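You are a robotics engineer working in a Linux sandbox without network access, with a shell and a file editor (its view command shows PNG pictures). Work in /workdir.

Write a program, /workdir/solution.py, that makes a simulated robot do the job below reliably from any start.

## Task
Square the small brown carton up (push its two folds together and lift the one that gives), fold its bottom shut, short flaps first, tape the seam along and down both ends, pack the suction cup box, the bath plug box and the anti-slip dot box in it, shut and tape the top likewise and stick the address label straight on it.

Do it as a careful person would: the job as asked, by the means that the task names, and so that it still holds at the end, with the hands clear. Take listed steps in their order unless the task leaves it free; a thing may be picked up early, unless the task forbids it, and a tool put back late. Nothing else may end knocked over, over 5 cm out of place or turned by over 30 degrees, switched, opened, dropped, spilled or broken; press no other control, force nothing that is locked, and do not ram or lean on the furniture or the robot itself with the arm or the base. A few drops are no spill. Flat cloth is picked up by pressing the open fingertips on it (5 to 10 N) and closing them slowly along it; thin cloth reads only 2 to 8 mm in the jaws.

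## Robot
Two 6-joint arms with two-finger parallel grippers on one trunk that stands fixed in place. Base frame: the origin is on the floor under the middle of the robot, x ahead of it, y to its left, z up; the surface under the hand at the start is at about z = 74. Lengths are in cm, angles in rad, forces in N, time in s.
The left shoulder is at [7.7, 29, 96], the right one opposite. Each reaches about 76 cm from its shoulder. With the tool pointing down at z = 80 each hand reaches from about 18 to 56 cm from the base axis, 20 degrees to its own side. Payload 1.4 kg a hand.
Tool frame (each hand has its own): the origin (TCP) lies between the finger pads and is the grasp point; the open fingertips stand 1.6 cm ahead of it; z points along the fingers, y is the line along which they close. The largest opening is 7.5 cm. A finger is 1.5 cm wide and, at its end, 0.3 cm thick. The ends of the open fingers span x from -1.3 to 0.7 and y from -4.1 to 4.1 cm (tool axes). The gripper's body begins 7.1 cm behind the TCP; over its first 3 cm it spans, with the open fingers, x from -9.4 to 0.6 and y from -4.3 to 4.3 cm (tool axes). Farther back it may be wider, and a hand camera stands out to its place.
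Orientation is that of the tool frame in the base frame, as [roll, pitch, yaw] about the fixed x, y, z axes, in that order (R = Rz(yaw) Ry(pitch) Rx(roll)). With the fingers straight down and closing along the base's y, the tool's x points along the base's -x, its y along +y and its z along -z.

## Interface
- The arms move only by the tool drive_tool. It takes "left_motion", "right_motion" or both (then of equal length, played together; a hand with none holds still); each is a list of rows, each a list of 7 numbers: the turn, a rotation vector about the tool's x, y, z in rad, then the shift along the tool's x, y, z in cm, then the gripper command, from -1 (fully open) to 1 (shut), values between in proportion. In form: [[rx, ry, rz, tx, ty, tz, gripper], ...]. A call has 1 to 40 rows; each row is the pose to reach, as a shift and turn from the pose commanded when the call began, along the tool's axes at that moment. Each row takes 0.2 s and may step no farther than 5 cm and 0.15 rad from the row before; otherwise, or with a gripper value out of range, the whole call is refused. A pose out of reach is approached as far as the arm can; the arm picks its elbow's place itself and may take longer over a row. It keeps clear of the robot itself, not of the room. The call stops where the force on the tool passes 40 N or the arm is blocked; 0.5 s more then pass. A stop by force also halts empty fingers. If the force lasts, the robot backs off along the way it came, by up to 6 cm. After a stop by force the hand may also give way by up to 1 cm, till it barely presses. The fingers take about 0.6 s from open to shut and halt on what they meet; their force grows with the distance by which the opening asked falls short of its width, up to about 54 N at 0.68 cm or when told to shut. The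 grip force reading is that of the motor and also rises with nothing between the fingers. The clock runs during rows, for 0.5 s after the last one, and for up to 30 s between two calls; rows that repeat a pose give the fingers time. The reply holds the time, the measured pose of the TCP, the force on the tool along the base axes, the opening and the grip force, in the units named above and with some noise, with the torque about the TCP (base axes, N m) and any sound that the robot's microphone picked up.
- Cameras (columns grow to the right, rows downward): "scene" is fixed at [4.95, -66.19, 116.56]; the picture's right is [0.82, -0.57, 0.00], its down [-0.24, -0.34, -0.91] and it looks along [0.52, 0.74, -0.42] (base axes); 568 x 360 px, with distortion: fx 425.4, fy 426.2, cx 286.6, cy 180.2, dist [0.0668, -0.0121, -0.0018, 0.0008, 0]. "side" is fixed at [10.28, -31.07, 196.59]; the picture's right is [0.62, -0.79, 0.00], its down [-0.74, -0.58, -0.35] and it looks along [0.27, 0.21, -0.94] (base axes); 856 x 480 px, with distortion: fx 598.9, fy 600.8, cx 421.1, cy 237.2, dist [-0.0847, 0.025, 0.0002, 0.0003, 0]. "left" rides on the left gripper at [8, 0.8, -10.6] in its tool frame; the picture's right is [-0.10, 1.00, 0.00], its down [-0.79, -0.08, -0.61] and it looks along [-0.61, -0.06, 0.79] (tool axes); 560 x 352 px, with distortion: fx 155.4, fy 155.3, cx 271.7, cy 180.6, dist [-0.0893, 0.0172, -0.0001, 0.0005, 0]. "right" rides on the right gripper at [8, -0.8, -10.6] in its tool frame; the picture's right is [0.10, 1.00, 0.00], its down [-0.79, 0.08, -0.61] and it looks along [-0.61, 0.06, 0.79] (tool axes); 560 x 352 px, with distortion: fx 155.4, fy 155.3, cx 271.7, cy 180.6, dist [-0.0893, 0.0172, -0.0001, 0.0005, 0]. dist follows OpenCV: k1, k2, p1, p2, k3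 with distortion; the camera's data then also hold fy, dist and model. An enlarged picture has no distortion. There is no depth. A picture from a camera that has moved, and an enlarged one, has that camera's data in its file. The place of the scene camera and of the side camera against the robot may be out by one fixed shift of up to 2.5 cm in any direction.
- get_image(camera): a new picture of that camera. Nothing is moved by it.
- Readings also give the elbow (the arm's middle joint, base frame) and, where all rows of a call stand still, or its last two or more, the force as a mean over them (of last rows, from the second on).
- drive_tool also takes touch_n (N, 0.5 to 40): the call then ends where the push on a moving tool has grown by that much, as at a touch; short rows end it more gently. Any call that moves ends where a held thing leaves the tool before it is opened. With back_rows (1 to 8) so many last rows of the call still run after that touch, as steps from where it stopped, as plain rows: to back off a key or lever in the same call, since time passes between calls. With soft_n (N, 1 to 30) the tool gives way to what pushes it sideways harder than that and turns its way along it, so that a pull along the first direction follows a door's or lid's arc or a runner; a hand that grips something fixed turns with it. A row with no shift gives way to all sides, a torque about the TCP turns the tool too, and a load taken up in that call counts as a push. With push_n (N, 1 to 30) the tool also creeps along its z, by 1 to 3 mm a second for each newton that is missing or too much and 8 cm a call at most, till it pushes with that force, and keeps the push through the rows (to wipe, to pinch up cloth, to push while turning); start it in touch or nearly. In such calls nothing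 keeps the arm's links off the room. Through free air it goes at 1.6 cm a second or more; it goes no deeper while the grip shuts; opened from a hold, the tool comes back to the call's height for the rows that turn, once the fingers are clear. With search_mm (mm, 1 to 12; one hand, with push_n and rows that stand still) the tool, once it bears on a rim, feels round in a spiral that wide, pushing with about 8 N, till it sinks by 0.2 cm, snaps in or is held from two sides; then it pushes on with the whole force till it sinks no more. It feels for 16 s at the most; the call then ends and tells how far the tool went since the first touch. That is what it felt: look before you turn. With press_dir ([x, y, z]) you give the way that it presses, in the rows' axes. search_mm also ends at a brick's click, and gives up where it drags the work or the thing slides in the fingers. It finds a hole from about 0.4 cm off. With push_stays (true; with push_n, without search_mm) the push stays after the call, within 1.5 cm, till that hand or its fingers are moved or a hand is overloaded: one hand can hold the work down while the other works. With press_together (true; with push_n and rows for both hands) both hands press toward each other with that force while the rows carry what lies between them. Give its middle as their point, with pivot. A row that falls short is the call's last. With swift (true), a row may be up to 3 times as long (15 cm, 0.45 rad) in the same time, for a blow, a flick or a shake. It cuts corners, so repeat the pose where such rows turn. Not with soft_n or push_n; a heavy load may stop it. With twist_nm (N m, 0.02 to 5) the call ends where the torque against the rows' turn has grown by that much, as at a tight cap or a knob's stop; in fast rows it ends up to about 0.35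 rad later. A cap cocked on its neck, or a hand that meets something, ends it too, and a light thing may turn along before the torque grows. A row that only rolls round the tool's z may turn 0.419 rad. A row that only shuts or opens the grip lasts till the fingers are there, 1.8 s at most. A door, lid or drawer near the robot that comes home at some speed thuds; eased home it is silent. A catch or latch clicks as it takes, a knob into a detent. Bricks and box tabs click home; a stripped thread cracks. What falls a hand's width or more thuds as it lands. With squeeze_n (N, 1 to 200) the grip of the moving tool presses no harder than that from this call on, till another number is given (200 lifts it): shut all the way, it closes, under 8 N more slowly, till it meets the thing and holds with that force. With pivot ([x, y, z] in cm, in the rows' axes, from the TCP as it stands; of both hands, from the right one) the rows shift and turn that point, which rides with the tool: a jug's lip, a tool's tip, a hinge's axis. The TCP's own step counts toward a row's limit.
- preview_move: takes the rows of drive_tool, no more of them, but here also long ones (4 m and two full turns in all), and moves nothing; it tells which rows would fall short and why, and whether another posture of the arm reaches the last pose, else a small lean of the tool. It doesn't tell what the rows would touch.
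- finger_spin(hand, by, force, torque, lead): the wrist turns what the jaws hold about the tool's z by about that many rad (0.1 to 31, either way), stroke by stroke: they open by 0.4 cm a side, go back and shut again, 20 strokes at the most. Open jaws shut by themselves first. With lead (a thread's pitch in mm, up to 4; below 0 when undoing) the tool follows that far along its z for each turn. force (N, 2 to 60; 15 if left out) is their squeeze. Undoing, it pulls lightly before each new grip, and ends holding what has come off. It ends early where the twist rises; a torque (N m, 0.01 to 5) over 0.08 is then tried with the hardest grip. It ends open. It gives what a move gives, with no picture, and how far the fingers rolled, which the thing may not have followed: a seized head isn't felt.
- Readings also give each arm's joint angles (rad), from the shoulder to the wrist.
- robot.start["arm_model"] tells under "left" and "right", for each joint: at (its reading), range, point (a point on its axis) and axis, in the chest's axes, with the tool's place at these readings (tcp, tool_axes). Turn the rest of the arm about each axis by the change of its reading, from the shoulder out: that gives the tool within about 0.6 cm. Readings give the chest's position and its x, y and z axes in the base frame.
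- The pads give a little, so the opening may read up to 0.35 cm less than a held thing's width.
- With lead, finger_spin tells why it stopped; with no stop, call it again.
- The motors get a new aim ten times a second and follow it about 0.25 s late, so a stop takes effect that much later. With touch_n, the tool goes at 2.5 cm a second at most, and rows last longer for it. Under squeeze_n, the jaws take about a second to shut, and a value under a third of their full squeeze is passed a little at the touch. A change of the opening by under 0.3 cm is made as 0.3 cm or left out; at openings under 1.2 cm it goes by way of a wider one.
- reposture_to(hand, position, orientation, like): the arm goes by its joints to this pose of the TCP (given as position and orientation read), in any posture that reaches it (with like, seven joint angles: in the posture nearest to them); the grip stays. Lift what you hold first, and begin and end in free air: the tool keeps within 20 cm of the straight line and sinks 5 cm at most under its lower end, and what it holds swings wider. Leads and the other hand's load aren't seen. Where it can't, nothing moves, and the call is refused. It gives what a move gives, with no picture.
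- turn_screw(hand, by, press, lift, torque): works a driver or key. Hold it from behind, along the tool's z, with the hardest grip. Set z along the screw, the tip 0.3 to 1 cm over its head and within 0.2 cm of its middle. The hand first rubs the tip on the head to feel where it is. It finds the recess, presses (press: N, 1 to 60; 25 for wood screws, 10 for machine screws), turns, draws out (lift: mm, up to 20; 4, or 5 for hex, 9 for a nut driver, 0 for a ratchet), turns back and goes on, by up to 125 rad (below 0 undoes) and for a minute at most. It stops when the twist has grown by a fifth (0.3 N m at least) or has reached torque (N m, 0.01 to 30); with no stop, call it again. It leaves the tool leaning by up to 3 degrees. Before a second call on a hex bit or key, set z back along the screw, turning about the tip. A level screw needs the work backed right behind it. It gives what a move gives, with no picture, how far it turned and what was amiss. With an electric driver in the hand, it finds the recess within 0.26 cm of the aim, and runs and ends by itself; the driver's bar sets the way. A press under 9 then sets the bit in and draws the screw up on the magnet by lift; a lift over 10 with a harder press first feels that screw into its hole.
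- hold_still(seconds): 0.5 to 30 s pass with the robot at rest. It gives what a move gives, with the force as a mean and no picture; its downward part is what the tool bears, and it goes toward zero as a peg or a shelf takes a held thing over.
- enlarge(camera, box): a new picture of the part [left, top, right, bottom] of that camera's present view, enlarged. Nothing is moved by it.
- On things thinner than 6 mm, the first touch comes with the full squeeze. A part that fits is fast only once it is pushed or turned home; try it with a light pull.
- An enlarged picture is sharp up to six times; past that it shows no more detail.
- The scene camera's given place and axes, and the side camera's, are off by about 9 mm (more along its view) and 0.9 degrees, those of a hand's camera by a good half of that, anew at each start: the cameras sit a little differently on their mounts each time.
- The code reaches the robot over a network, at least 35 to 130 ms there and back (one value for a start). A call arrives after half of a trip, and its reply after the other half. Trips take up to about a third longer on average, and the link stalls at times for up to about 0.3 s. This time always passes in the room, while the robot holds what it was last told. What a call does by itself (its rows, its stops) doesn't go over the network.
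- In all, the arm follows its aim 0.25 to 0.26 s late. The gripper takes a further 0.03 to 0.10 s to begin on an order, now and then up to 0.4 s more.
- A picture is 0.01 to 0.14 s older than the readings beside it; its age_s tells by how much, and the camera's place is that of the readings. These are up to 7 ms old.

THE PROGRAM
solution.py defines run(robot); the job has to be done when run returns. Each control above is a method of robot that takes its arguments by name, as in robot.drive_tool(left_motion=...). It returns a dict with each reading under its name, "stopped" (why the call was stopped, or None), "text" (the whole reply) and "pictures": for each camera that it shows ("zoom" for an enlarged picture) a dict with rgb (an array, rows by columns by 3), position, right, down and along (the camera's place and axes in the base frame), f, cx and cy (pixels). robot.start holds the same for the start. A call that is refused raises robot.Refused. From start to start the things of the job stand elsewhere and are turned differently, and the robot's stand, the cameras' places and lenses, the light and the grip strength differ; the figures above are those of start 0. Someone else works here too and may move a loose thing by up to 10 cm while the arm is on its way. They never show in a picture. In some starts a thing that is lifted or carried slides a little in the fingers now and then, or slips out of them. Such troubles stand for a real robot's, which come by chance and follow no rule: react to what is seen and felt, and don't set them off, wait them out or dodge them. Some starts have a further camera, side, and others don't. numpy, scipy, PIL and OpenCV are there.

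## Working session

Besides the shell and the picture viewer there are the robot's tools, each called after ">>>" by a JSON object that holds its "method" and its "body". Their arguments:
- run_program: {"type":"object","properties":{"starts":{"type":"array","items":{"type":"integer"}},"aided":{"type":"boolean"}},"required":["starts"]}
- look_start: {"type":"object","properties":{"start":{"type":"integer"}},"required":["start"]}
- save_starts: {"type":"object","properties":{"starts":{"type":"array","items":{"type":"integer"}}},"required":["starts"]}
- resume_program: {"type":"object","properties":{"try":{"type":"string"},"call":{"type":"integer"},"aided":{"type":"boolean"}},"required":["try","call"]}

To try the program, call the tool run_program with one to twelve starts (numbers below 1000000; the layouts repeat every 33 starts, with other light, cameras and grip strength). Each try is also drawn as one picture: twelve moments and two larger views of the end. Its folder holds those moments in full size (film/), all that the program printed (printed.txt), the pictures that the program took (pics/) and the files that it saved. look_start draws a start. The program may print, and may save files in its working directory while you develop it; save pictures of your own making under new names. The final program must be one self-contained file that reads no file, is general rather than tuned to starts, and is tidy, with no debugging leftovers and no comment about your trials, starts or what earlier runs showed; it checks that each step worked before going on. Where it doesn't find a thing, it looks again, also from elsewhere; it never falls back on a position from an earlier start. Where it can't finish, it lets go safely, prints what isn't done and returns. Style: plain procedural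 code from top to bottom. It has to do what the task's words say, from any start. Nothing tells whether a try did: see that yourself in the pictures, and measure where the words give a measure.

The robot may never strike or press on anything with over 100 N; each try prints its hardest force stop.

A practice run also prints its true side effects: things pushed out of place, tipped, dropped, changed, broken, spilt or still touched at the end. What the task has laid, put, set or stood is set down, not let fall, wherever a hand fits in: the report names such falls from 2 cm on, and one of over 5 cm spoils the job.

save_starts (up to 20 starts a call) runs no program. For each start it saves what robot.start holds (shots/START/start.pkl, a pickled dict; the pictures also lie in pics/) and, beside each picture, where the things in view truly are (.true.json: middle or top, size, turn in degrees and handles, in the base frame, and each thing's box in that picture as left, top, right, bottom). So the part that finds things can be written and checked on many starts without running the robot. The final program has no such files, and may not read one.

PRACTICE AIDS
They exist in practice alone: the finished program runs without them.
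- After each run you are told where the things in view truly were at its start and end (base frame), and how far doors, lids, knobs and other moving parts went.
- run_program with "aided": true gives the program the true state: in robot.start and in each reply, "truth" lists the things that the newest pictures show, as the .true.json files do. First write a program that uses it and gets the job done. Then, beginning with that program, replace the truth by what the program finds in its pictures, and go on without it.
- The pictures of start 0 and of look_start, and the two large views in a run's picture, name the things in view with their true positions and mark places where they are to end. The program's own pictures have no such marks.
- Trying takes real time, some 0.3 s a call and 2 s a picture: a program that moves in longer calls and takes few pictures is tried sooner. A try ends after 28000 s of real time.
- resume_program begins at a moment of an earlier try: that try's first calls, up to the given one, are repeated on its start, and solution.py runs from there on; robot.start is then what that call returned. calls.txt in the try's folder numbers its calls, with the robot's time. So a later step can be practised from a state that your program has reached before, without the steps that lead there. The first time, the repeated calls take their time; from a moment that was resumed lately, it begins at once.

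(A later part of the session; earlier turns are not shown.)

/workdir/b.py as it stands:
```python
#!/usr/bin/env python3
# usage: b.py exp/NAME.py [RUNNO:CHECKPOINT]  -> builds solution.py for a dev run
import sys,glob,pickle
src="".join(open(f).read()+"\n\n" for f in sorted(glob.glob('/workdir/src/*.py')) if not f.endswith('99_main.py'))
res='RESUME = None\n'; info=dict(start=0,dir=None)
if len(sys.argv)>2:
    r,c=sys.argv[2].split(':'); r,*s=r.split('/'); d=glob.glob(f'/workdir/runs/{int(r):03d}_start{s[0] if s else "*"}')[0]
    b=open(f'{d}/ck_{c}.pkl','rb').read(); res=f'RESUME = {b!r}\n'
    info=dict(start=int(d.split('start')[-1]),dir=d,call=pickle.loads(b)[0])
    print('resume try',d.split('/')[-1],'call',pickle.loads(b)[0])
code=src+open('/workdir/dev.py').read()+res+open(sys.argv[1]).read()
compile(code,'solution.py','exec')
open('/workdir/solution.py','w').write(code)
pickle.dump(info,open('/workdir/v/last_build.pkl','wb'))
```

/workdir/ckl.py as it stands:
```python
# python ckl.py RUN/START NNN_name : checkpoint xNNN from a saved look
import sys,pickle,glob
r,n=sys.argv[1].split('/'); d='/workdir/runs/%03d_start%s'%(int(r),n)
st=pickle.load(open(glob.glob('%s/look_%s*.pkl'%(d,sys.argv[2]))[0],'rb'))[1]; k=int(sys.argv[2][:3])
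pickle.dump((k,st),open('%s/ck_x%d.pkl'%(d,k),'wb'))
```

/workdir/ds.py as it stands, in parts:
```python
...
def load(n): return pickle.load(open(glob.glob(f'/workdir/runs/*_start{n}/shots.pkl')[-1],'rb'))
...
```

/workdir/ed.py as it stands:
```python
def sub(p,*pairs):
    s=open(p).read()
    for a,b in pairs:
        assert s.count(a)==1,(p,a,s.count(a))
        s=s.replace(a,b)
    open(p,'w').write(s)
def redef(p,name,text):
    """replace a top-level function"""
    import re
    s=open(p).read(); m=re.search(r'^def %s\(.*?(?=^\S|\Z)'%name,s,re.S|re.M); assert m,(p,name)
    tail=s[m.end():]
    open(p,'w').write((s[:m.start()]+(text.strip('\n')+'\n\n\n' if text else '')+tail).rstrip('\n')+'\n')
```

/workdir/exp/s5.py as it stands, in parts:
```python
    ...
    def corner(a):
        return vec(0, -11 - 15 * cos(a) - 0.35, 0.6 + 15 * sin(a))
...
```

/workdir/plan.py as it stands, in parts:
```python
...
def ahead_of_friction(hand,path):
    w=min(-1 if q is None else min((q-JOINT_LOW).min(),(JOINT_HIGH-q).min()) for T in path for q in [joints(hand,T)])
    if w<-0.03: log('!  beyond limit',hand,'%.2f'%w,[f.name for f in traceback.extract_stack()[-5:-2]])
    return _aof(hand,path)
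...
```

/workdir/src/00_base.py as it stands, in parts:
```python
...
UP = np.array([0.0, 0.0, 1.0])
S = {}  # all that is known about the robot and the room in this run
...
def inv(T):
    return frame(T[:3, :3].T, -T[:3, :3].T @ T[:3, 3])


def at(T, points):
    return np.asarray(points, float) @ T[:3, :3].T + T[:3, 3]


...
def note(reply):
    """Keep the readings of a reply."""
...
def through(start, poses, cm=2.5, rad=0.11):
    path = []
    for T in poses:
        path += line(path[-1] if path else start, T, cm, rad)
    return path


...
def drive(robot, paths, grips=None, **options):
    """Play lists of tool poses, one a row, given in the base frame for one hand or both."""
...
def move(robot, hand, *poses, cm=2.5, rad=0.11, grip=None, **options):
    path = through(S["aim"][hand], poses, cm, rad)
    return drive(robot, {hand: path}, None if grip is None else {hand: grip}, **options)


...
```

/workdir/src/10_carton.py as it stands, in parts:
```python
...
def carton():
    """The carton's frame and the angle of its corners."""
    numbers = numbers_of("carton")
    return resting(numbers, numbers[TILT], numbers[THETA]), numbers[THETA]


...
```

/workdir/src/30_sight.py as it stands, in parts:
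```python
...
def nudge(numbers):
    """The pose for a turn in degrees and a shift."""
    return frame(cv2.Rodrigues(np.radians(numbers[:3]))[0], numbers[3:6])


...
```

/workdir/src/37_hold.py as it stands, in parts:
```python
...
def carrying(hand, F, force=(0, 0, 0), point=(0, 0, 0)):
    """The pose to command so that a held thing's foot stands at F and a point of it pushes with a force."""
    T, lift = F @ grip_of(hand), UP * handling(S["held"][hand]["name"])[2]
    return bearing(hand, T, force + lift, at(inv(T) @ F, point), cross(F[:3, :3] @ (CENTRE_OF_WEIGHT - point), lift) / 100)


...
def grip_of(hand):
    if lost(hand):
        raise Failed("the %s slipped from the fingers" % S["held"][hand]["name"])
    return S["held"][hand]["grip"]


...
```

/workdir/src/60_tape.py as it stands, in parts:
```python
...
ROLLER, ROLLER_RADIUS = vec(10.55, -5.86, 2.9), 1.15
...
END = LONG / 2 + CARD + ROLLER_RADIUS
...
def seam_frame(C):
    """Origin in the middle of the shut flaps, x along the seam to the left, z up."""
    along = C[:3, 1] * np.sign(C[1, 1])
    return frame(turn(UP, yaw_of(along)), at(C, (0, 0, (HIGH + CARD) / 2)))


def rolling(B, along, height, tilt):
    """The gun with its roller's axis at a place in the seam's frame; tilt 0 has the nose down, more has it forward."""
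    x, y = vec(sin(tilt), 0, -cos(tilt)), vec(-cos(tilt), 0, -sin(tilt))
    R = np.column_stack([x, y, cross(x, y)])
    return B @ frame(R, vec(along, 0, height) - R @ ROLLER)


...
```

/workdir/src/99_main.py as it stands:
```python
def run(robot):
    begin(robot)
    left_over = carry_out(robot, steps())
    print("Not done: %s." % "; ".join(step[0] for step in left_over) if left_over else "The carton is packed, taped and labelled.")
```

```bash
cd /workdir && export OMP_NUM_THREADS=1; python ckl.py 84/372 181_in; cat > exp/corner.py <<'E'
def experiment(robot):
    seen = S["things"].pop("in hand"); held = S["held"]["right"]
    held["grip"] = held["grip"] @ inv(nudge(seen["numbers"]))
    note(robot.start); B = seam_frame(carton()[0]); r = ROLLER_RADIUS; S["B"] = B
    def pose(*key): return carrying("right", rolling(B, *key[:3]), B[:3, 0] * key[3] + UP * key[4], ROLLER)
    S["aim"]["right"] = pose(-END, 0.2, 0, 2.8, 0)
    S["sent"]["right"] = ahead_of_friction("right", [pose(-END, 0.2, 0, 2.8, p) for p in (0.7, 1.4, 2.1)])[-1]
    S["aim"]["right"] = pose(-END, 0.2, 0, 2.8, 2.1)
    def where(T): return at(inv(B) @ T @ inv(grip_of("right")), ROLLER).round(2)
    print(where(S["pose"]["right"]))
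    on_wall, pull = -12.1, 2.1
    keys = [(on_wall + r + 0.7, r, 0, 1 + pull / 2, -3), (on_wall + 3, r, 0, 2, -7), (-6, r, 0, 2, -7)]
    for T in through(S["aim"]["right"], [pose(*k) for k in keys], 0.4, 0.08):
        S["heard"].clear(); move(robot, "right", T)
        print(where(T), where(S["pose"]["right"]), *S["heard"])
E
./b.py exp/corner.py 84/372:x181
```

```text
resume try 084_start372 call 181
```

>>> {"method": "resume_program", "body": {"try": "084_start372", "call": 189}}

```text
start 372: the program ran to its end; ended at 372 s after 27 calls; force stops 0; side effects: order carton back bottom is still touched; order carton front bottom is still touched; order gun is still touched; picture: runs/085_start372/film.png
truly, at the start (base frame, cm): suction cup box middle [45.0, 19.0, 75.8], turned -6.0 degrees; small brown carton inside top [47.8, 0.1, 81.8], turned -100.0 degrees; bath plug box middle [62.5, 26.6, 75.5], turned 174.0 degrees; anti-slip dot box middle [47.3, 42.9, 75.3], turned -18.0 degrees; address label middle [71.2, 27.9, 81.5], turned -86.0 degrees; small brown carton back bottom flap middle [40.9, -13.9, 75.1], turned to 0.0 degrees (shut 90.0, open 0.0); small brown carton front bottom flap middle [43.5, 0.9, 74.2], turned to 0.0 degrees (shut 90.0, open 0.0); small brown carton left bottom flap middle [44.5, 4.2, 74.8], turned to 0.0 degrees (shut 90.0, open 0.0); small brown carton back wall middle [49.7, -15.4, 75.1], turned to 178.0 degrees (shut 90.0, open 0.0); small brown carton left wall middle [52.8, 2.8, 74.8], turned to 2.0 degrees (shut 90.0, open 0.0); small brown carton back top flap middle [58.4, -17.0, 75.1], turned to 0.0 degrees (shut 90.0, open 0.0); small brown carton front top flap middle [61.0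, -2.2, 74.2], turned to 0.0 degrees (shut 90.0, open 0.0); small brown carton left top flap middle [61.2, 1.3, 74.8], turned to 0.0 degrees (shut 90.0, open 0.0)
truly, at the end (base frame, cm): small brown carton middle [40.4, -7.6, 86.6], turned -42.0 degrees; suction cup box middle [43.9, 29.0, 75.8], turned 30.0 degrees; small brown carton inside top [45.5, -1.9, 91.1], turned -42.0 degrees; bath plug box middle [62.5, 26.6, 75.5], turned 174.0 degrees; anti-slip dot box middle [47.3, 42.9, 75.3], turned -18.0 degrees; address label middle [71.2, 27.9, 81.5], turned -86.0 degrees; small brown carton left bottom flap middle [40.1, 2.7, 90.7], turned to 99.8 degrees (shut 90.0, open 0.0); small brown carton left wall middle [37.4, 5.4, 86.6], turned to 87.5 degrees (shut 90.0, open 0.0); blue tape gun middle [53.2, -9.0, 107.0], turned 162.0 degrees; small brown carton front bottom flap middle [42.9, -4.8, 91.7], turned to 90.6 degrees (shut 90.0, open 0.0); small brown carton back bottom flap middle [48.6, 0.5, 91.7], turned to 90.5 degrees (shut 90.0, open 0.0); small brown carton back wall middle [51.1, 3.4, 86.6], turned to 92.5 degrees (shut 90.0, open 0.0); small brown carton left top flap middle [37.4, 5.4, 78.1], turned to -0.0 degrees (shut 90.0, open 0.0); small brown carton right bottom flap middle [51.4, -7.0, 90.8], turned to 98.6 degrees (shut 90.0, open 0.0); small brown carton front top flap middle [40.5, -7.5, 77.8], turned to 2.0 degrees (shut 90.0, open 0.0); small brown carton back top flap middle [51.1, 3.4, 77.8], turned to -0.3 degrees (shut 90.0, open 0.0)
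truly, parts that move: small brown carton back bottom flap turns from 90 (shut) to 0 (open) degrees: 0 at the start, -7.3 to 90.6 on the way, 90.5 at the end; small brown carton front bottom flap turns from 90 (shut) to 0 (open) degrees: 0 at the start, -2.9 to 90.6 on the way, 90.6 at the end; small brown carton left bottom flap turns from 90 (shut) to 0 (open) degrees: 0 at the start, 0 to 163.6 on the way, 99.8 at the end; small brown carton back wall turns from 90 (shut) to 0 (open) degrees: 178 at the start, 45 to 178 on the way, 92.5 at the end; small brown carton left wall turns from 90 (shut) to 0 (open) degrees: 2 at the start, 2 to 135 on the way, 87.5 at the end; small brown carton back top flap turns from 90 (shut) to 0 (open) degrees: 0 at the start, -0.3 to 8.2 on the way, -0.3 at the end; small brown carton front top flap turns from 90 (shut) to 0 (open) degrees: 0 at the start, -3.5 to 4.4 on the way, 2 at the end; small brown carton left top flap turns from 90 (shut) to 0 (open) degrees: 0 at the start, 0 to 0 on the way, -0 at the end
[-9.88 -0.62  1.67]
[-10.23  -2.03   4.7 ] [-9.49 -0.23  1.38]
[-10.    -1.83   4.37] [-9.25  0.02  1.38]
[-9.77 -1.64  4.05] [-9.07 -0.02  1.36]
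[-9.54 -1.44  3.73] [-8.99 -0.03  1.36]
[-9.31 -1.25  3.41] [-8.77  0.12  1.36]
[-9.08 -1.06  3.09] [-8.65  0.13  1.32] rip
[-8.84 -0.86  2.78] [-8.47  0.13  1.31]
[-8.61 -0.67  2.46] [-8.43  0.16  1.31]
[-8.38 -0.48  2.15] [-8.27  0.2   1.28]
[-8.17 -0.27  1.81] [-8.21  0.24  1.26]
[-7.95 -0.07  1.47] [-8.16  0.2   1.25]
[-7.74  0.13  1.14] [-8.13  0.22  1.23]
[-7.53  0.34  0.8 ] [-8.02  0.2   1.26]
[-7.32  0.54  0.47] [-8.01  0.23  1.21]
[-7.11  0.74  0.14] [-7.95  0.19  1.22]
[-6.9   0.94 -0.19] [-7.93  0.18  1.19]
[-6.68  1.14 -0.52] [-7.86  0.2   1.17]
[-6.47  1.34 -0.84] [-7.79  0.17  1.16]
[-6.1   1.36 -0.85] [-7.36  0.05  1.19]
[-5.72  1.37 -0.85] [-7.06 -0.01  1.21] rip
[-5.34  1.39 -0.85] [-6.74 -0.02  1.18]
[-4.97  1.41 -0.86] [-6.35  0.07  1.2 ]
[-4.59  1.42 -0.86] [-5.97  0.06  1.2 ]
[-4.22  1.44 -0.86] [-5.54  0.04  1.19]
[-3.84  1.45 -0.87] [-5.25  0.07  1.18] rip
[-3.46  1.47 -0.87] [-4.75  0.02  1.19]
```

```bash
cd /workdir && export OMP_NUM_THREADS=1; python - <<'E'
from ed import *
sub('exp/corner.py',('''    for T in through(S["aim"]["right"], [pose(*k) for k in keys], 0.4, 0.08):
        S["heard"].clear(); move(robot, "right", T)
''','''    P = through(S["aim"]["right"], [pose(*k) for k in keys], 1.0, 0.08)
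    for part in (P[:3], P[3:8], P[8:]):
        S["heard"].clear(); drive(robot, {"right": part}); T = part[-1]
'''))
E
./b.py exp/corner.py 84/372:x181
```

```text
resume try 084_start372 call 181
```

>>> {"method": "resume_program", "body": {"try": "084_start372", "call": 189}}

```text
start 372: the program ran to its end; ended at 357 s after 4 calls; force stops 0; side effects: order carton back bottom is still touched; order carton front bottom is still touched; order gun is still touched; picture: runs/086_start372/film.png
truly, at the start (base frame, cm): suction cup box middle [45.0, 19.0, 75.8], turned -6.0 degrees; small brown carton inside top [47.8, 0.1, 81.8], turned -100.0 degrees; bath plug box middle [62.5, 26.6, 75.5], turned 174.0 degrees; anti-slip dot box middle [47.3, 42.9, 75.3], turned -18.0 degrees; address label middle [71.2, 27.9, 81.5], turned -86.0 degrees; small brown carton back bottom flap middle [40.9, -13.9, 75.1], turned to 0.0 degrees (shut 90.0, open 0.0); small brown carton front bottom flap middle [43.5, 0.9, 74.2], turned to 0.0 degrees (shut 90.0, open 0.0); small brown carton left bottom flap middle [44.5, 4.2, 74.8], turned to 0.0 degrees (shut 90.0, open 0.0); small brown carton back wall middle [49.7, -15.4, 75.1], turned to 178.0 degrees (shut 90.0, open 0.0); small brown carton left wall middle [52.8, 2.8, 74.8], turned to 2.0 degrees (shut 90.0, open 0.0); small brown carton back top flap middle [58.4, -17.0, 75.1], turned to 0.0 degrees (shut 90.0, open 0.0); small brown carton front top flap middle [61.0, -2.2, 74.2], turned to 0.0 degrees (shut 90.0, open 0.0); small brown carton left top flap middle [61.2, 1.3, 74.8], turned to 0.0 degrees (shut 90.0, open 0.0)
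truly, at the end (base frame, cm): small brown carton middle [40.4, -7.6, 86.6], turned -42.0 degrees; suction cup box middle [43.9, 29.0, 75.8], turned 30.0 degrees; small brown carton inside top [45.5, -1.9, 91.1], turned -42.0 degrees; bath plug box middle [62.5, 26.6, 75.5], turned 174.0 degrees; anti-slip dot box middle [47.3, 42.9, 75.3], turned -18.0 degrees; address label middle [71.2, 27.9, 81.5], turned -86.0 degrees; small brown carton left bottom flap middle [40.1, 2.7, 90.7], turned to 99.8 degrees (shut 90.0, open 0.0); small brown carton left wall middle [37.4, 5.4, 86.6], turned to 87.4 degrees (shut 90.0, open 0.0); blue tape gun middle [53.1, -9.0, 107.0], turned 158.0 degrees; small brown carton front bottom flap middle [42.9, -4.8, 91.7], turned to 90.6 degrees (shut 90.0, open 0.0); small brown carton back bottom flap middle [48.6, 0.5, 91.7], turned to 90.5 degrees (shut 90.0, open 0.0); small brown carton back wall middle [51.1, 3.4, 86.6], turned to 92.6 degrees (shut 90.0, open 0.0); small brown carton left top flap middle [37.4, 5.4, 78.1], turned to -0.0 degrees (shut 90.0, open 0.0); small brown carton right bottom flap middle [51.4, -7.0, 90.8], turned to 98.6 degrees (shut 90.0, open 0.0); small brown carton back top flap middle [51.1, 3.4, 77.8], turned to -0.3 degrees (shut 90.0, open 0.0); small brown carton right wall middle [54.1, -9.6, 86.6], turned to 87.4 degrees (shut 90.0, open 0.0)
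truly, parts that move: small brown carton back bottom flap turns from 90 (shut) to 0 (open) degrees: 0 at the start, 0 to 90.5 on the way, 90.5 at the end; small brown carton front bottom flap turns from 90 (shut) to 0 (open) degrees: 0 at the start, 0 to 90.6 on the way, 90.6 at the end; small brown carton left bottom flap turns from 90 (shut) to 0 (open) degrees: 0 at the start, 0 to 99.8 on the way, 99.8 at the end; small brown carton back wall turns from 90 (shut) to 0 (open) degrees: 178 at the start, 92.6 to 178 on the way, 92.6 at the end; small brown carton left wall turns from 90 (shut) to 0 (open) degrees: 2 at the start, 2 to 87.4 on the way, 87.4 at the end; small brown carton back top flap turns from 90 (shut) to 0 (open) degrees: 0 at the start, -0.3 to 0 on the way, -0.3 at the end; small brown carton front top flap turns from 90 (shut) to 0 (open) degrees: 0 at the start, 0 to 0 on the way, 0 at the end; small brown carton left top flap turns from 90 (shut) to 0 (open) degrees: 0 at the start, 0 to 0 on the way, -0 at the end
[-9.88 -0.62  1.67]
[-8.9  -0.91  2.85] [-8.51  0.28  1.31]
[-6.47  1.34 -0.84] [-7.62  0.36  1.17] rip
[-3.46  1.47 -0.87] [-4.66  0.01  1.2 ] rip
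```

```bash
cd /workdir && export OMP_NUM_THREADS=1; python - <<'E'
from ed import *
sub('exp/corner.py',('(P[:3], P[3:8], P[8:])','(P[:9], P[9:])'))
E
./b.py exp/corner.py 84/372:x181; python - <<'E'
import pickle,re
rec=pickle.load(open('/workdir/runs/084_start372/rec.pkl','rb'))
for n,name,kw,r,a in rec:
    if n in (189,190,253,254): print(n,r['time'],[l for l in r['text'].split('\n') if 'heard' in l], [k for k in r if k not in ('text',) and not k.startswith(('left','right'))])
E
ls runs/084_start372/ | grep -E "^s(19|25)"
```

```text
resume try 084_start372 call 181
189 352.4 [] ['stopped', 'time', 'chest position', 'chest axes', 'truth']
190 355.9 ['heard: snap, rip, rip, rip'] ['stopped', 'time', 'chest position', 'chest axes', 'heard', 'truth']
253 476.2 [] ['stopped', 'time', 'chest position', 'chest axes', 'truth']
254 479.8 ['heard: snap, rip, rip'] ['stopped', 'time', 'chest position', 'chest axes', 'heard', 'truth']
s191_top_scene.jpg
s255_top_scene.jpg
```

>>> {"method": "resume_program", "body": {"try": "084_start372", "call": 189}}

```text
start 372: the program ran to its end; ended at 356 s after 3 calls; force stops 0; side effects: order carton back bottom is still touched; order carton front bottom is still touched; order gun is still touched; picture: runs/087_start372/film.png
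truly, at the start (base frame, cm): suction cup box middle [45.0, 19.0, 75.8], turned -6.0 degrees; small brown carton inside top [47.8, 0.1, 81.8], turned -100.0 degrees; bath plug box middle [62.5, 26.6, 75.5], turned 174.0 degrees; anti-slip dot box middle [47.3, 42.9, 75.3], turned -18.0 degrees; address label middle [71.2, 27.9, 81.5], turned -86.0 degrees; small brown carton back bottom flap middle [40.9, -13.9, 75.1], turned to 0.0 degrees (shut 90.0, open 0.0); small brown carton front bottom flap middle [43.5, 0.9, 74.2], turned to 0.0 degrees (shut 90.0, open 0.0); small brown carton left bottom flap middle [44.5, 4.2, 74.8], turned to 0.0 degrees (shut 90.0, open 0.0); small brown carton back wall middle [49.7, -15.4, 75.1], turned to 178.0 degrees (shut 90.0, open 0.0); small brown carton left wall middle [52.8, 2.8, 74.8], turned to 2.0 degrees (shut 90.0, open 0.0); small brown carton back top flap middle [58.4, -17.0, 75.1], turned to 0.0 degrees (shut 90.0, open 0.0); small brown carton front top flap middle [61.0, -2.2, 74.2], turned to 0.0 degrees (shut 90.0, open 0.0); small brown carton left top flap middle [61.2, 1.3, 74.8], turned to 0.0 degrees (shut 90.0, open 0.0)
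truly, at the end (base frame, cm): small brown carton middle [40.4, -7.6, 86.6], turned -42.0 degrees; suction cup box middle [43.9, 29.0, 75.8], turned 30.0 degrees; small brown carton inside top [45.5, -1.9, 91.1], turned -42.0 degrees; bath plug box middle [62.5, 26.6, 75.5], turned 174.0 degrees; anti-slip dot box middle [47.3, 42.9, 75.3], turned -18.0 degrees; address label middle [71.2, 27.9, 81.5], turned -86.0 degrees; small brown carton left bottom flap middle [40.1, 2.7, 90.7], turned to 99.8 degrees (shut 90.0, open 0.0); small brown carton left wall middle [37.4, 5.4, 86.6], turned to 87.4 degrees (shut 90.0, open 0.0); blue tape gun middle [53.1, -9.0, 107.0], turned 155.0 degrees; small brown carton front bottom flap middle [42.9, -4.8, 91.7], turned to 90.6 degrees (shut 90.0, open 0.0); small brown carton back bottom flap middle [48.6, 0.5, 91.7], turned to 90.5 degrees (shut 90.0, open 0.0); small brown carton back wall middle [51.1, 3.4, 86.6], turned to 92.6 degrees (shut 90.0, open 0.0); small brown carton left top flap middle [37.4, 5.4, 78.1], turned to -0.0 degrees (shut 90.0, open 0.0); small brown carton right bottom flap middle [51.4, -7.0, 90.8], turned to 98.6 degrees (shut 90.0, open 0.0); small brown carton back top flap middle [51.1, 3.4, 77.8], turned to -0.3 degrees (shut 90.0, open 0.0); small brown carton right wall middle [54.1, -9.6, 86.6], turned to 87.4 degrees (shut 90.0, open 0.0)
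truly, parts that move: small brown carton back bottom flap turns from 90 (shut) to 0 (open) degrees: 0 at the start, 0 to 90.5 on the way, 90.5 at the end; small brown carton front bottom flap turns from 90 (shut) to 0 (open) degrees: 0 at the start, 0 to 90.6 on the way, 90.6 at the end; small brown carton left bottom flap turns from 90 (shut) to 0 (open) degrees: 0 at the start, 0 to 99.8 on the way, 99.8 at the end; small brown carton back wall turns from 90 (shut) to 0 (open) degrees: 178 at the start, 92.6 to 178 on the way, 92.6 at the end; small brown carton left wall turns from 90 (shut) to 0 (open) degrees: 2 at the start, 2 to 87.4 on the way, 87.4 at the end; small brown carton back top flap turns from 90 (shut) to 0 (open) degrees: 0 at the start, -0.3 to 0 on the way, -0.3 at the end; small brown carton front top flap turns from 90 (shut) to 0 (open) degrees: 0 at the start, 0 to 0 on the way, 0 at the end; small brown carton left top flap turns from 90 (shut) to 0 (open) degrees: 0 at the start, 0 to 0 on the way, -0 at the end
[-9.88 -0.62  1.67]
[-5.72  1.37 -0.85] [-7.01  0.1   1.19] rip rip
[-3.46  1.47 -0.87] [-4.7  -0.01  1.19] rip
```

```bash
cd /workdir && ls && wc -l src/*.py && cat f.py && cat b.py && cat exp/all.py && ls runs | tail -20
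```

```text
a.py
b.py
c.py
calib.py
ckl.py
dev.py
dry.py
ds.py
dump.py
e1.py
ed.py
exp
f.py
fitk.py
k1.py
k10.py
k11.py
k12.py
k13.py
k14.py
k15.py
k16.py
k17.py
k18.py
k19.py
k1b.py
k2.py
k20.py
k21.py
k22.py
k23.py
k24.py
k25.py
k26.py
k27.py
k28.py
k29.py
k3.py
k30.py
k31.py
k32.py
k33.py
k34.py
k35.py
k36.py
k37.py
k38.py
k39.py
k4.py
k40.py
k41.py
k42.py
k43.py
k44.py
k45.py
k46.py
k47.py
k48.py
k49.py
k5.py
k50.py
k51.py
k52.py
k53.py
k54.py
k55.py
k56.py
k57.py
k58.py
k59.py
k6.py
k60.py
k61.py
k62.py
k63.py
k64.py
k65.py
k66.py
k7.py
k8.py
k9.py
l.py
lab.py
lay.py
lk.py
m.py
old
pics
plan.py
q.py
r.py
rg.py
runs
see.py
shots
solution.py
src
start0
sweep13.txt
top.py
v
vis.py
   352 src/00_base.py
   122 src/10_carton.py
   208 src/20_clear.py
   322 src/30_sight.py
   233 src/35_survey.py
   231 src/37_hold.py
   197 src/38_square.py
   156 src/40_fold.py
   197 src/50_turn.py
   245 src/60_tape.py
   122 src/65_pack.py
   133 src/70_label.py
   137 src/80_job.py
     4 src/99_main.py
  2659 total
#!/usr/bin/env python3
# final build
import glob,re
parts=[]
for f in sorted(glob.glob('/workdir/src/*.py')):
    parts.append("".join(l for l in open(f) if not l.rstrip().endswith('#DEV')).strip('\n'))
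code="\n\n\n".join(parts)+"\n"
compile(code,'solution.py','exec')
for w in ('log(','state(robot','snap(','#DEV','"dev"','checkpoint'):
    for l in code.split('\n'):
        if re.search(r'(?<![\w.])'+re.escape(w),l): print('LEFTOVER',l)
open('/workdir/solution.py','w').write(code); print(len(code.split('\n')),'lines')
#!/usr/bin/env python3
# usage: b.py exp/NAME.py [RUNNO:CHECKPOINT]  -> builds solution.py for a dev run
import sys,glob,pickle
src="".join(open(f).read()+"\n\n" for f in sorted(glob.glob('/workdir/src/*.py')) if not f.endswith('99_main.py'))
res='RESUME = None\n'; info=dict(start=0,dir=None)
if len(sys.argv)>2:
    r,c=sys.argv[2].split(':'); r,*s=r.split('/'); d=glob.glob(f'/workdir/runs/{int(r):03d}_start{s[0] if s else "*"}')[0]
    b=open(f'{d}/ck_{c}.pkl','rb').read(); res=f'RESUME = {b!r}\n'
    info=dict(start=int(d.split('start')[-1]),dir=d,call=pickle.loads(b)[0])
    print('resume try',d.split('/')[-1],'call',pickle.loads(b)[0])
code=src+open('/workdir/dev.py').read()+res+open(sys.argv[1]).read()
compile(code,'solution.py','exec')
open('/workdir/solution.py','w').write(code)
pickle.dump(info,open('/workdir/v/last_build.pkl','wb'))
def experiment(robot):
    if not RESUME and not DRY and int(robot.start["pictures"]["scene"]["rgb"].sum()) % 2:
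        robot.start = dict(robot.start, pictures={k: v for k, v in robot.start["pictures"].items() if k != "side"}); log("! NO SIDE")
    left = carry_out(robot, steps()[S.get("step", 0):])
    log("! LEFT", [s[0] for s in left][:1])
081_start308
081_start326
082_start341
082_start359
083_start341
084_start364
084_start365
084_start366
084_start369
084_start372
084_start375
084_start377
084_start381
084_start383
084_start384
084_start386
084_start393
085_start372
086_start372
087_start372
```

```bash
cd /workdir && cat src/60_tape.py
```

```text
# ---------------------------------------------------------------- taping
# The gun's foot: origin under the middle of the roll as it lies, x toward the nose, z along the roll's axis.

ROLLER, ROLLER_RADIUS = vec(10.55, -5.86, 2.9), 1.15
TAPE_DOWN = 5.0  # the tape goes so far down the ends
END = LONG / 2 + CARD + ROLLER_RADIUS
RUN = ((-END - 3.5, -TAPE_DOWN, 0), (-END, ROLLER_RADIUS, 0), (-3, ROLLER_RADIUS, 0), (2, ROLLER_RADIUS, -20), (8, ROLLER_RADIUS, -48),
       (END, 0, -48), (END, -TAPE_DOWN, -48), (END + 2, -TAPE_DOWN, -25), (END + 7, -TAPE_DOWN, -18))  # the roller's places and the gun's tilt
CENTRE_OF_WEIGHT, GUN_WEIGHT, HANDLE_WIDE = vec(-1.5, -1, 2.9), 4.5, 2.1
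GUN_BALLS = np.array([(10.4, -5.6, z, 1.3) for z in (-1.4, 1.4)] + [(8, -4.3, z, 1.6) for z in (-1.2, 1.2)] + [(5.5, -3, 0, 2.7)]
                     + [(3.4 * cos(a), 3.4 * sin(a), z, 2.1) for a in range(0, 360, 45) for z in (-0.8, 0.8)]
                     + [(x, -2.8, 0, 1.8) for x in (-8, -11, -14, -17)]) + (0, 0, 2.9, 0)


def gun_shape(numbers):
    G = on_table(numbers, 2.9)
    roll = ring(shifted(G, UP * 0.12), 3.7, 5.35, 4.7, "tape") + ring(shifted(G, UP * 2.5), 0, 3.7, 0.1, "steel blue")
    handle = block(G @ frame(None, (-12.37, -2.7, 0)), (12.85, 1.85, 3), "steel blue")
    return roll + [handle, (*handle[:2], ""), block(G, (10, 10, 5.8)), block(G @ frame(None, (7, -3.8, 0)), (9.5, 6.5, 5.8))]


def gun_grip(way, lean, x=-8.0, height=2.4):
    """Tool pose on the gun's handle; the hand's camera is over the roll (way 1) or away from it (way -1)."""
    return tool((x, -2.8, height), (sin(lean), 0, -cos(lean)), (way, 0, 0))


WORKING_GRIP = gun_grip(1, 10)
GUN_LOAD = outline("gun", inv(WORKING_GRIP))


def shift_gun(robot, places):
    grips = [("right", gun_grip(way, lean, x, height), (x + 8.5) / 3 - abs(lean - 15) / 60)
             for way, lean, (x, height) in product((1, -1), range(-20, 71, 5), ((-8.5, 2.4), (-13, 3.3), (-14.5, 3.3), (-16, 3.3)))]
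    shift(robot, "gun", [option for option in grips if handle_room(option[1]) > 0.3], places)


def handle_room(grip):
    """How far the open fingers of a grip stay from the gun's roll."""
    fingers = FINGER_BALLS.copy()
    fingers[:, 1] = (fingers[:, 1] + 3) * FINGER_SIDES
    points = at(grip, fingers[:, :3])
    return (np.maximum(np.linalg.norm(points[:, :2], axis=1) - 5.4, points[:, 2] - 5.5) - fingers[:, 3]).min()


def gun_fits(place, far):
    """How far the lying gun stays from other things and within the table's edges."""
    return min(distances(outline("gun", on_table(place)), far).min(), over_table(place) - 3.3)


def handy_places(step):
    """Places on a grid where the gun can be taken in the grip for taping, with a liking each."""
    far, beside_it, lying, places = around("gun"), room("gun", "table"), numbers_of("gun"), []
    for x, y in product(np.arange(6, 66, step), np.arange(-66, 0, step)):
        from_carton, from_edge = np.hypot(*(numbers_of("carton")[:2] - (x, y))), over_table((x, y, 0))
        for place in [vec(x, y, yaw) for yaw in np.arange(-90, 151, step / 0.3) if from_carton > 20 and from_edge > 4.5]:
            spare = grip_room("right", "gun", place, WORKING_GRIP, far)
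            if spare > 0.5 and gun_fits(place, beside_it) > 1.2:
                way = np.linalg.norm(vec(*(place - lying)[:2], wrap(place[2] - lying[2]) / 5))
                ease = 10 * min(spare, 0.9) + min(from_edge, 5.5) + min(gun_fits(place, beside_it), 4.0) / 2
                places.append((place, ease + min(from_carton, 32) / 6 - way / 20))
    return places


def fetch_gun(robot):
    """Take the gun in the grip for taping; if it lies wrong for that, move it on the table first."""
    look(robot, "gun")
    for _ in range(3):
        if grip_room("right", "gun", numbers_of("gun"), WORKING_GRIP, around("gun")) > 0.3:
            return take(robot, "right", "gun", WORKING_GRIP)
        places = handy_places(3)
        shift_gun(robot, places if len(places) > 100 else handy_places(1.5))
    raise Failed("the gun does not lie right for the hand")


def return_gun(robot):
    """Lay the gun back where it was at first."""
    look(robot, "gun")
    far, home = room("gun", "table"), S["homes"]["gun"]
    for _ in range(3):
        off = numbers_of("gun") - home
        if np.hypot(*off[:2]) < 2.5 and abs(wrap(off[2])) < 14:
            return
        offs = [vec(*off) for off in product((0, -1, 1), (0, -1, 1), (0, -8, 8))]
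        shift_gun(robot, [(home + off, min(2.0, gun_fits(home + off, far)) - np.linalg.norm(off / vec(1, 1, 8)) / 3) for off in offs])
    raise Failed("the gun is not back in its place")


def seam_frame(C):
    """Origin in the middle of the shut flaps, x along the seam to the left, z up."""
    along = C[:3, 1] * np.sign(C[1, 1])
    return frame(turn(UP, yaw_of(along)), at(C, (0, 0, (HIGH + CARD) / 2)))


def rolling(B, along, height, tilt):
    """The gun with its roller's axis at a place in the seam's frame; tilt 0 has the nose down, more has it forward."""
    x, y = vec(sin(tilt), 0, -cos(tilt)), vec(-cos(tilt), 0, -sin(tilt))
    R = np.column_stack([x, y, cross(x, y)])
    return B @ frame(R, vec(along, 0, height) - R @ ROLLER)


def straddle(B, hold, height):
    along, lean, sign = hold
    return B @ tool((along, 0, height), (-sin(lean), 0, -cos(lean)), (sign, 0, 0), TIP)


def plan_straddle(B, near):
    """The worth and the hold of the best way for the left hand to keep both flaps shut while the tape is begun."""
    far, options = fixtures("gun"), [(-9.0, None)]
    gun = balls("right", rolling(B, 0, ROLLER_RADIUS, 0) @ WORKING_GRIP, 2.2, GUN_LOAD)
    for hold in product((6, 8), range(0, 51, 10), (1, -1)):
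        spare = min(margin("left", straddle(B, hold, 7), far, near, 7.5), margin("left", straddle(B, hold, 0), far, None, 5))
        if spare > 0:
            options.append((min(spare, 1.5, between(gun, balls("left", straddle(B, hold, 0), 5)) / 2) - hold[1] / 100, hold))
    return max(options)


def taping_room(C, theta):
    """The room to spare for both hands while a seam is taped."""
    B, far, near = seam_frame(C), fixtures("gun"), packed(carton_blocks(C, theta, [90] * 4))
    spare = min(margin("right", rolling(B, *key) @ WORKING_GRIP, far, None, 2.2, load=GUN_LOAD) for key in RUN)
    return spare if spare < 0 else min(spare, plan_straddle(B, near)[0], plan_beside(B, near)[0])


def beside(B, hold, height):
    """The left hand's two fingertips on the far flap, clear of the gun's lane."""
    along, out, sign, splay, lean = hold
    return B @ tool((along, -out, height), (-sin(lean), sin(splay) * cos(lean), -cos(splay) * cos(lean)), (0, sign, 0), TIP)


def plan_beside(B, near):
    """The room to spare and the hold beside the lane that keeps farthest from the gun's run and the room."""
    far, options = fixtures("gun"), []
    right = np.vstack([balls("right", rolling(B, *key) @ WORKING_GRIP, 2.2, GUN_LOAD) for key in RUN[2:]])
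    for hold in [(along, out, sign, splay, lean) for along in (0, 3, 6) for out in (5, 6) for sign in (1, -1) for splay in (15, 30, 45) for lean in (0, 15, 30, 45)]:
        T = beside(B, hold, 0)
        spare = margin("left", T, far, near, 0.0)
        if spare > 0.3:
            spare = min(spare + 0.5, margin("left", beside(B, hold, 4), far, near, 0.0) + 0.5, between(right, balls("left", T, 0.0)), 2.0)
            options.append((spare - hold[1] / 3 - (hold[3] + hold[4]) / 100, spare, hold))
    return max(options, default=(0, -9, None))[1:]


def hold_flaps(robot):
    """Press both long flaps shut with the left hand; gives its hold."""
    B = seam_frame(carton()[0])
    hold = plan_straddle(B, packed(carton_blocks(*carton(), [90] * 4)))[1]
    log("! straddle", hold, float(taping_room(*carton())))  #DEV
    if hold is None:
        raise Failed("the seam is out of reach")
    travel(robot, "left", straddle(B, hold, 7), OPEN)
    confirm(robot, "carton")
    B, sprung = seam_frame(carton()[0]), numbers_of("carton").copy()
    move(robot, "left", straddle(B, hold, 4), bearing("left", straddle(B, hold, 2.5), -UP * 8), cm=1)
    aside = B[:3, 1] * at(inv(B) @ S["pose"]["left"], TIP)[1]
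    drive(robot, {"left": line(S["aim"]["left"], bearing("left", straddle(B, hold, 0), -UP * 15 - 2 * aside), least=8)}, {"left": gap_command(4.8)})
    log("  straddle at", at(inv(B) @ S["pose"]["left"], TIP))  #DEV
    numbers_of("carton")[LONG_FLAPS] = 90
    look(robot, "carton", [carton_but(FLAPS.start + side, angle) for side, angle in product((FAR, NEAR), (20, 50))], free=())
    if numbers_of("carton")[LONG_FLAPS].min() < 70 or abs(at(inv(B) @ S["pose"]["left"], TIP)[2]) > 1.3:
        move(robot, "left", straddle(B, hold, 1), straddle(B, hold, 8))
        numbers_of("carton")[:] = sprung
        raise Failed("the long flaps do not shut")
    return hold


def run_gun(robot, hold):
    """Run the gun up the right end, along the seam and down the left end, while the left hand holds the carton.

    Tells by the sounds whether the tape came off in one piece."""
    r, B = ROLLER_RADIUS, seam_frame(carton()[0])
    S["B"] = B  #DEV
    second_hold = plan_beside(B, packed(carton_blocks(*carton(), [90] * 4)))[1]
    if second_hold is None:
        raise Failed("the seam is out of reach")

    def roll(*keys, cm=1.0):
        """Take the roller through places along and above the seam, each with a tilt and the forces there; gives where it has got to."""
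        move(robot, "right", *[carrying("right", rolling(B, *key[:3]), B[:3, 0] * key[3] + UP * key[4], ROLLER) for key in keys], cm=cm, rad=0.08)
        gun_state(robot, keys[-1])  #DEV
        return at(inv(B) @ S["pose"]["right"] @ inv(grip_of("right")), ROLLER)

    def tear_off(along, tilt):
        S["heard"].clear()
        for height in (6, 10, 14):
            roll((along, height, tilt, 0, 0), cm=2)
            if "snap" in S["heard"]:
                break

    def give_up(reason, begun=True):
        if begun:
            roll((-END - 3.5, 0, 0, 0, 0))
            tear_off(-END - 3.5, 0)
        move(robot, "left", straddle(B, hold, 1), straddle(B, hold, 8))
        numbers_of("carton")[LONG_FLAPS] = 55
        raise Failed(reason)

    if see_grip(robot, "right", 1.8):
        give_up("the gun has slid in the fingers", begun=False)
    travel(robot, "right", carrying("right", rolling(B, *RUN[0])))
    see_grip(robot, "right")
    checkpoint(robot, "ready%d" % S["lower flaps"])  #DEV
    sag = np.clip(-TAPE_DOWN - roll((-END - 1, -TAPE_DOWN, 0, 0, 0))[2], -1, 1)
    S["heard"].clear()
    roll((-END, sag - TAPE_DOWN, 0, 7, 0))
    sag = np.clip(-2.8 - roll((-END, -2.8, 0, 6.5, 0))[2], -1, 1.5)
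    S["heard"] = S["heard"][-1:]  # a false start does no harm if the tape has caught again
    on_wall = roll((-END, sag - 1.2, 0, 6, 0), (-END, sag - 1, 0, 3, 0), cm=0.7)[0]
    if "rip" not in S["heard"] or on_wall > 2.2 - END:
        give_up("the tape does not catch")
    for pull in np.arange(0, 14, 0.7):
        along, _, height = roll((-END, sag - 0.4, 0, 2.8, pull))
        if height > 0.75 * r and along > on_wall + 0.7 or height > 1.8 * r:
            break
    if roll((on_wall + r + 0.7, r, 0, 1 + pull / 2, -3), (on_wall + 3, r, 0, 2, -7), (-3, r, 0, 2, -7))[0] < -8:
        give_up("the roller does not get over the edge")
    snap(robot, "top", at(B, (-8, 0, -3)), 14)  #DEV
    move(robot, "left", straddle(B, hold, 1), straddle(B, hold, 7))
    travel(robot, "left", beside(B, second_hold, 4), SHUT)
    move(robot, "left", beside(B, second_hold, 0), bearing("left", beside(B, second_hold, 0), -UP * 12), cm=1)
    roll((2, r, -20, 0, -7), (8, r, -48, 0, -7))
    roll((END - 2, r, -48, 0, -6), (END - 1, r, -48, 0, -4))
    for pull in range(12):
        if roll((END - 0.5, r, -48, pull, -4))[2] < 0.4:
            break
    move(robot, "left", bearing("left", beside(B, second_hold, 0), -UP * 15 + B[:3, 0] * 3))
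    roll((END + 0.3, -0.8, -48, 0, 0), (END, -1.2, -48, -2, 0), (END, -2, -48, -6, -1), (END, -3.5, -48, -6, -1), cm=0.7)
    whole = "snap" not in S["heard"]
    for pull in range(12):
        if roll((END, -TAPE_DOWN, -48, -6, -pull), cm=0.7)[2] < 0.6 - TAPE_DOWN:
            break
    snap(robot, "down", at(B, (8, 0, 0)), 25)  #DEV
    roll((END + 0.5, -TAPE_DOWN, -48, 0, 0))
    roll(*[(END + 0.8 + (tilt + 48) / 22, -TAPE_DOWN, tilt, 0, 0) for tilt in (-38, -28, -18)], (*RUN[-1], 0, 0))
    tear_off(END + 7, -10)
    move(robot, "left", beside(B, second_hold, 0), beside(B, second_hold, 4))
    return whole


def tape_seam(robot):
    whole = run_gun(robot, hold_flaps(robot))
    set_down(robot, "right", S["held"]["right"]["numbers"])
    look(robot, "carton", [carton_but(LONG_FLAPS, angles) for angles in ((55, 55), (90, 55), (55, 90))])
    lane = at(seam_frame(carton()[0]), [(x, y, 0.2) for x in range(-10, 11) for y in (-0.8, 0.8)])
    if not whole or numbers_of("carton")[LONG_FLAPS].min() < 75 or max(shows(robot, "tape", lane), default=1) < 0.5:
        raise Failed("the tape does not hold the seam")
```

```bash
cd /workdir && export OMP_NUM_THREADS=1 && cp -r src old/src_ctx20 && (time python plan.py 0) 2>&1 | tail -8 && ./f.py && cat src/80_job.py src/99_main.py
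```

```text
0 OK t681 cpu 32 pinch 2 pass 6 gun 2

real	0m31.973s
user	0m31.859s
sys	0m0.067s
LEFTOVER COLOURS = {  # hue, its spread, least and most saturation, in the plane of log(red / green) and log(blue / green)
2637 lines
# ---------------------------------------------------------------- the job
# Each kind of work on the standing carton has a function that tells how much room there is to spare for it.

BEST_PLACE = vec(42, -8, 46)  # x, y and turn of a standing carton that both arms reach most easily


def short_flap_room(C, theta):
    return plan_short_flaps(C, theta)[0] + 0.3


def closing_room(C, theta):
    spare = taping_room(C, theta)
    return spare if spare < 0 else min(spare, plan_long_flaps(C, theta)[0] + 0.3)


def packing_room(C, _):
    return plan_stowing(C)[0]


PACKING_NEEDS = [packing_room, short_flap_room, closing_room]


def work_places(needs):
    """The best few places for the standing carton, with a liking each that grows with the count of coming needs met."""
    theta, others, found = np.clip(carton()[1], 86, 110), fixtures("table"), []
    places = [vec(*place) for place in product(range(32, 57, 2), range(-22, 29, 2), range(4, 71, 6))]
    places.sort(key=lambda place: np.linalg.norm((place - BEST_PLACE) / vec(1, 1.5, 3)))
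    for count in range(len(needs), 0, -1):
        fitting = []
        for place in places:
            if len(fitting) < 10 and over_table(place) > 8.5 and all(np.abs((place - known) / vec(1, 1, 3)).sum() > 3 for known, liking in fitting if liking > 2 * count - 1.4):
                C = resting(place, STANDING, theta)
                spare = min(1.0, (over_table(place) - 8) / 3, (carton_clearance(C, theta, others) - 1) / 2)
                for need in needs[:count][::-1]:
                    spare = min(spare, need(C, theta)) if spare > 0.1 else 0
                fitting += [(place, 2 * (count - 1 + spare))] * int(spare > 0.1)
        found += fitting
    log("! places", len(found), *["%s %.1f" % f for f in sorted(found, key=lambda pair: -pair[1])[:2]])  #DEV
    return sorted(found, key=lambda pair: -pair[1])


def make_workable(robot, needs):
    """Stand the carton where the first of its coming needs is met, and if possible the others."""
    look(robot, "carton")
    for least in (0, -0.2, -0.3, -0.3):
        C, theta = carton()
        if C[2, 2] > 0.5 and over_table(C[:3, 3]) > 6 and needs[0](C, theta) > least:
            return
        places = work_places(needs)
        if not places:
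            raise Failed("there is no place for the carton")
        (slide_carton if C[2, 2] > 0.5 and numbers_of("carton")[LONG_FLAPS].max() > CREASED else carry_by_flap)(robot, places)
    raise Failed("the carton does not stand within reach")


def shut_short_flaps(robot):
    make_workable(robot, [short_flap_room, closing_room])
    fold_short_flaps(robot)


def shut_long_flaps(robot):
    make_workable(robot, [closing_room])
    fold_long_flaps(robot)


def tape(robot):
    if "right" not in S["held"]:
        if numbers_of("carton")[LONG_FLAPS].min() < CREASED:
            shut_long_flaps(robot)
        make_workable(robot, [taping_room])
        fetch_gun(robot)
    tape_seam(robot)


def lay_down(robot):
    """Lay the carton on its side once its bottom is taped."""
    if not S["lower flaps"]:
        S["lower flaps"], numbers_of("carton")[THETA:] = 90, (180 - carton()[1], 0, 0, 0, 0, UPSIDE_DOWN)
    look(robot, "carton")
    if carton()[0][2, 2] < -0.5:
        topple_carton(robot, work_places(PACKING_NEEDS))
    if carton()[0][2, 2] < -0.5:
        raise Failed("the carton fell back")


def clear_hands(robot):
    for hand in HANDS:
        free_hand(robot, hand)


def steps():
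    """The job's steps: what each does, its function and that function's arguments."""
    def shutting(end):
        return [("fold the short %s flaps" % end, shut_short_flaps), ("fold the long %s flaps" % end, shut_long_flaps), ("tape the %s" % end, tape)]

    return [("find the things", survey), ("square the carton up", square_up), *shutting("bottom"), ("turn the carton over", lay_down),
            *[("pack the %s" % name, pack_box, name) for name in PACKING], *shutting("top"),
            ("put the tape gun back", return_gun), ("take the label", take_label), ("stick the label on", stick_label), ("take the hands clear", clear_hands)]


def free_hand(robot, hand):
    if hand in S["held"] and lost(hand):
        release(robot, hand, 7.5)
    withdraw(robot, hand)
    if hand in S["held"]:
        set_down(robot, hand, S["held"][hand]["numbers"])
    park(robot, hand, standing(other(hand)))


def recover(robot):
    """Get the hands empty and clear after a step went wrong, and see how that left the carton."""
    for action in (lambda: free_hand(robot, "right"), lambda: free_hand(robot, "left"), lambda: look(robot, "carton", carton_guesses())):
        try:
            action()
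        except Exception as trouble:
            print("Could not get clear: %s." % trouble)
            log("!! recover", told(trouble))  #DEV


def carry_out(robot, todo):
    """Do the steps in turn, each with a few tries; gives those that are left."""
    for done, (title, step, *arguments) in enumerate(todo):
        begin_step(robot, title)  #DEV
        for count in range(6):
            if count % 3 == 0:
                S["stuck"].clear()
            try:
                glance(robot)
                step(robot, *arguments)
                break
            except Exception as trouble:
                print("Could not %s: %s." % (title, trouble))
                log("!! FAILED", title, told(trouble))  #DEV
                recover(robot)
        else:
            return todo[done:]
    return []
def run(robot):
    begin(robot)
    left_over = carry_out(robot, steps())
    print("Not done: %s." % "; ".join(step[0] for step in left_over) if left_over else "The carton is packed, taped and labelled.")
```

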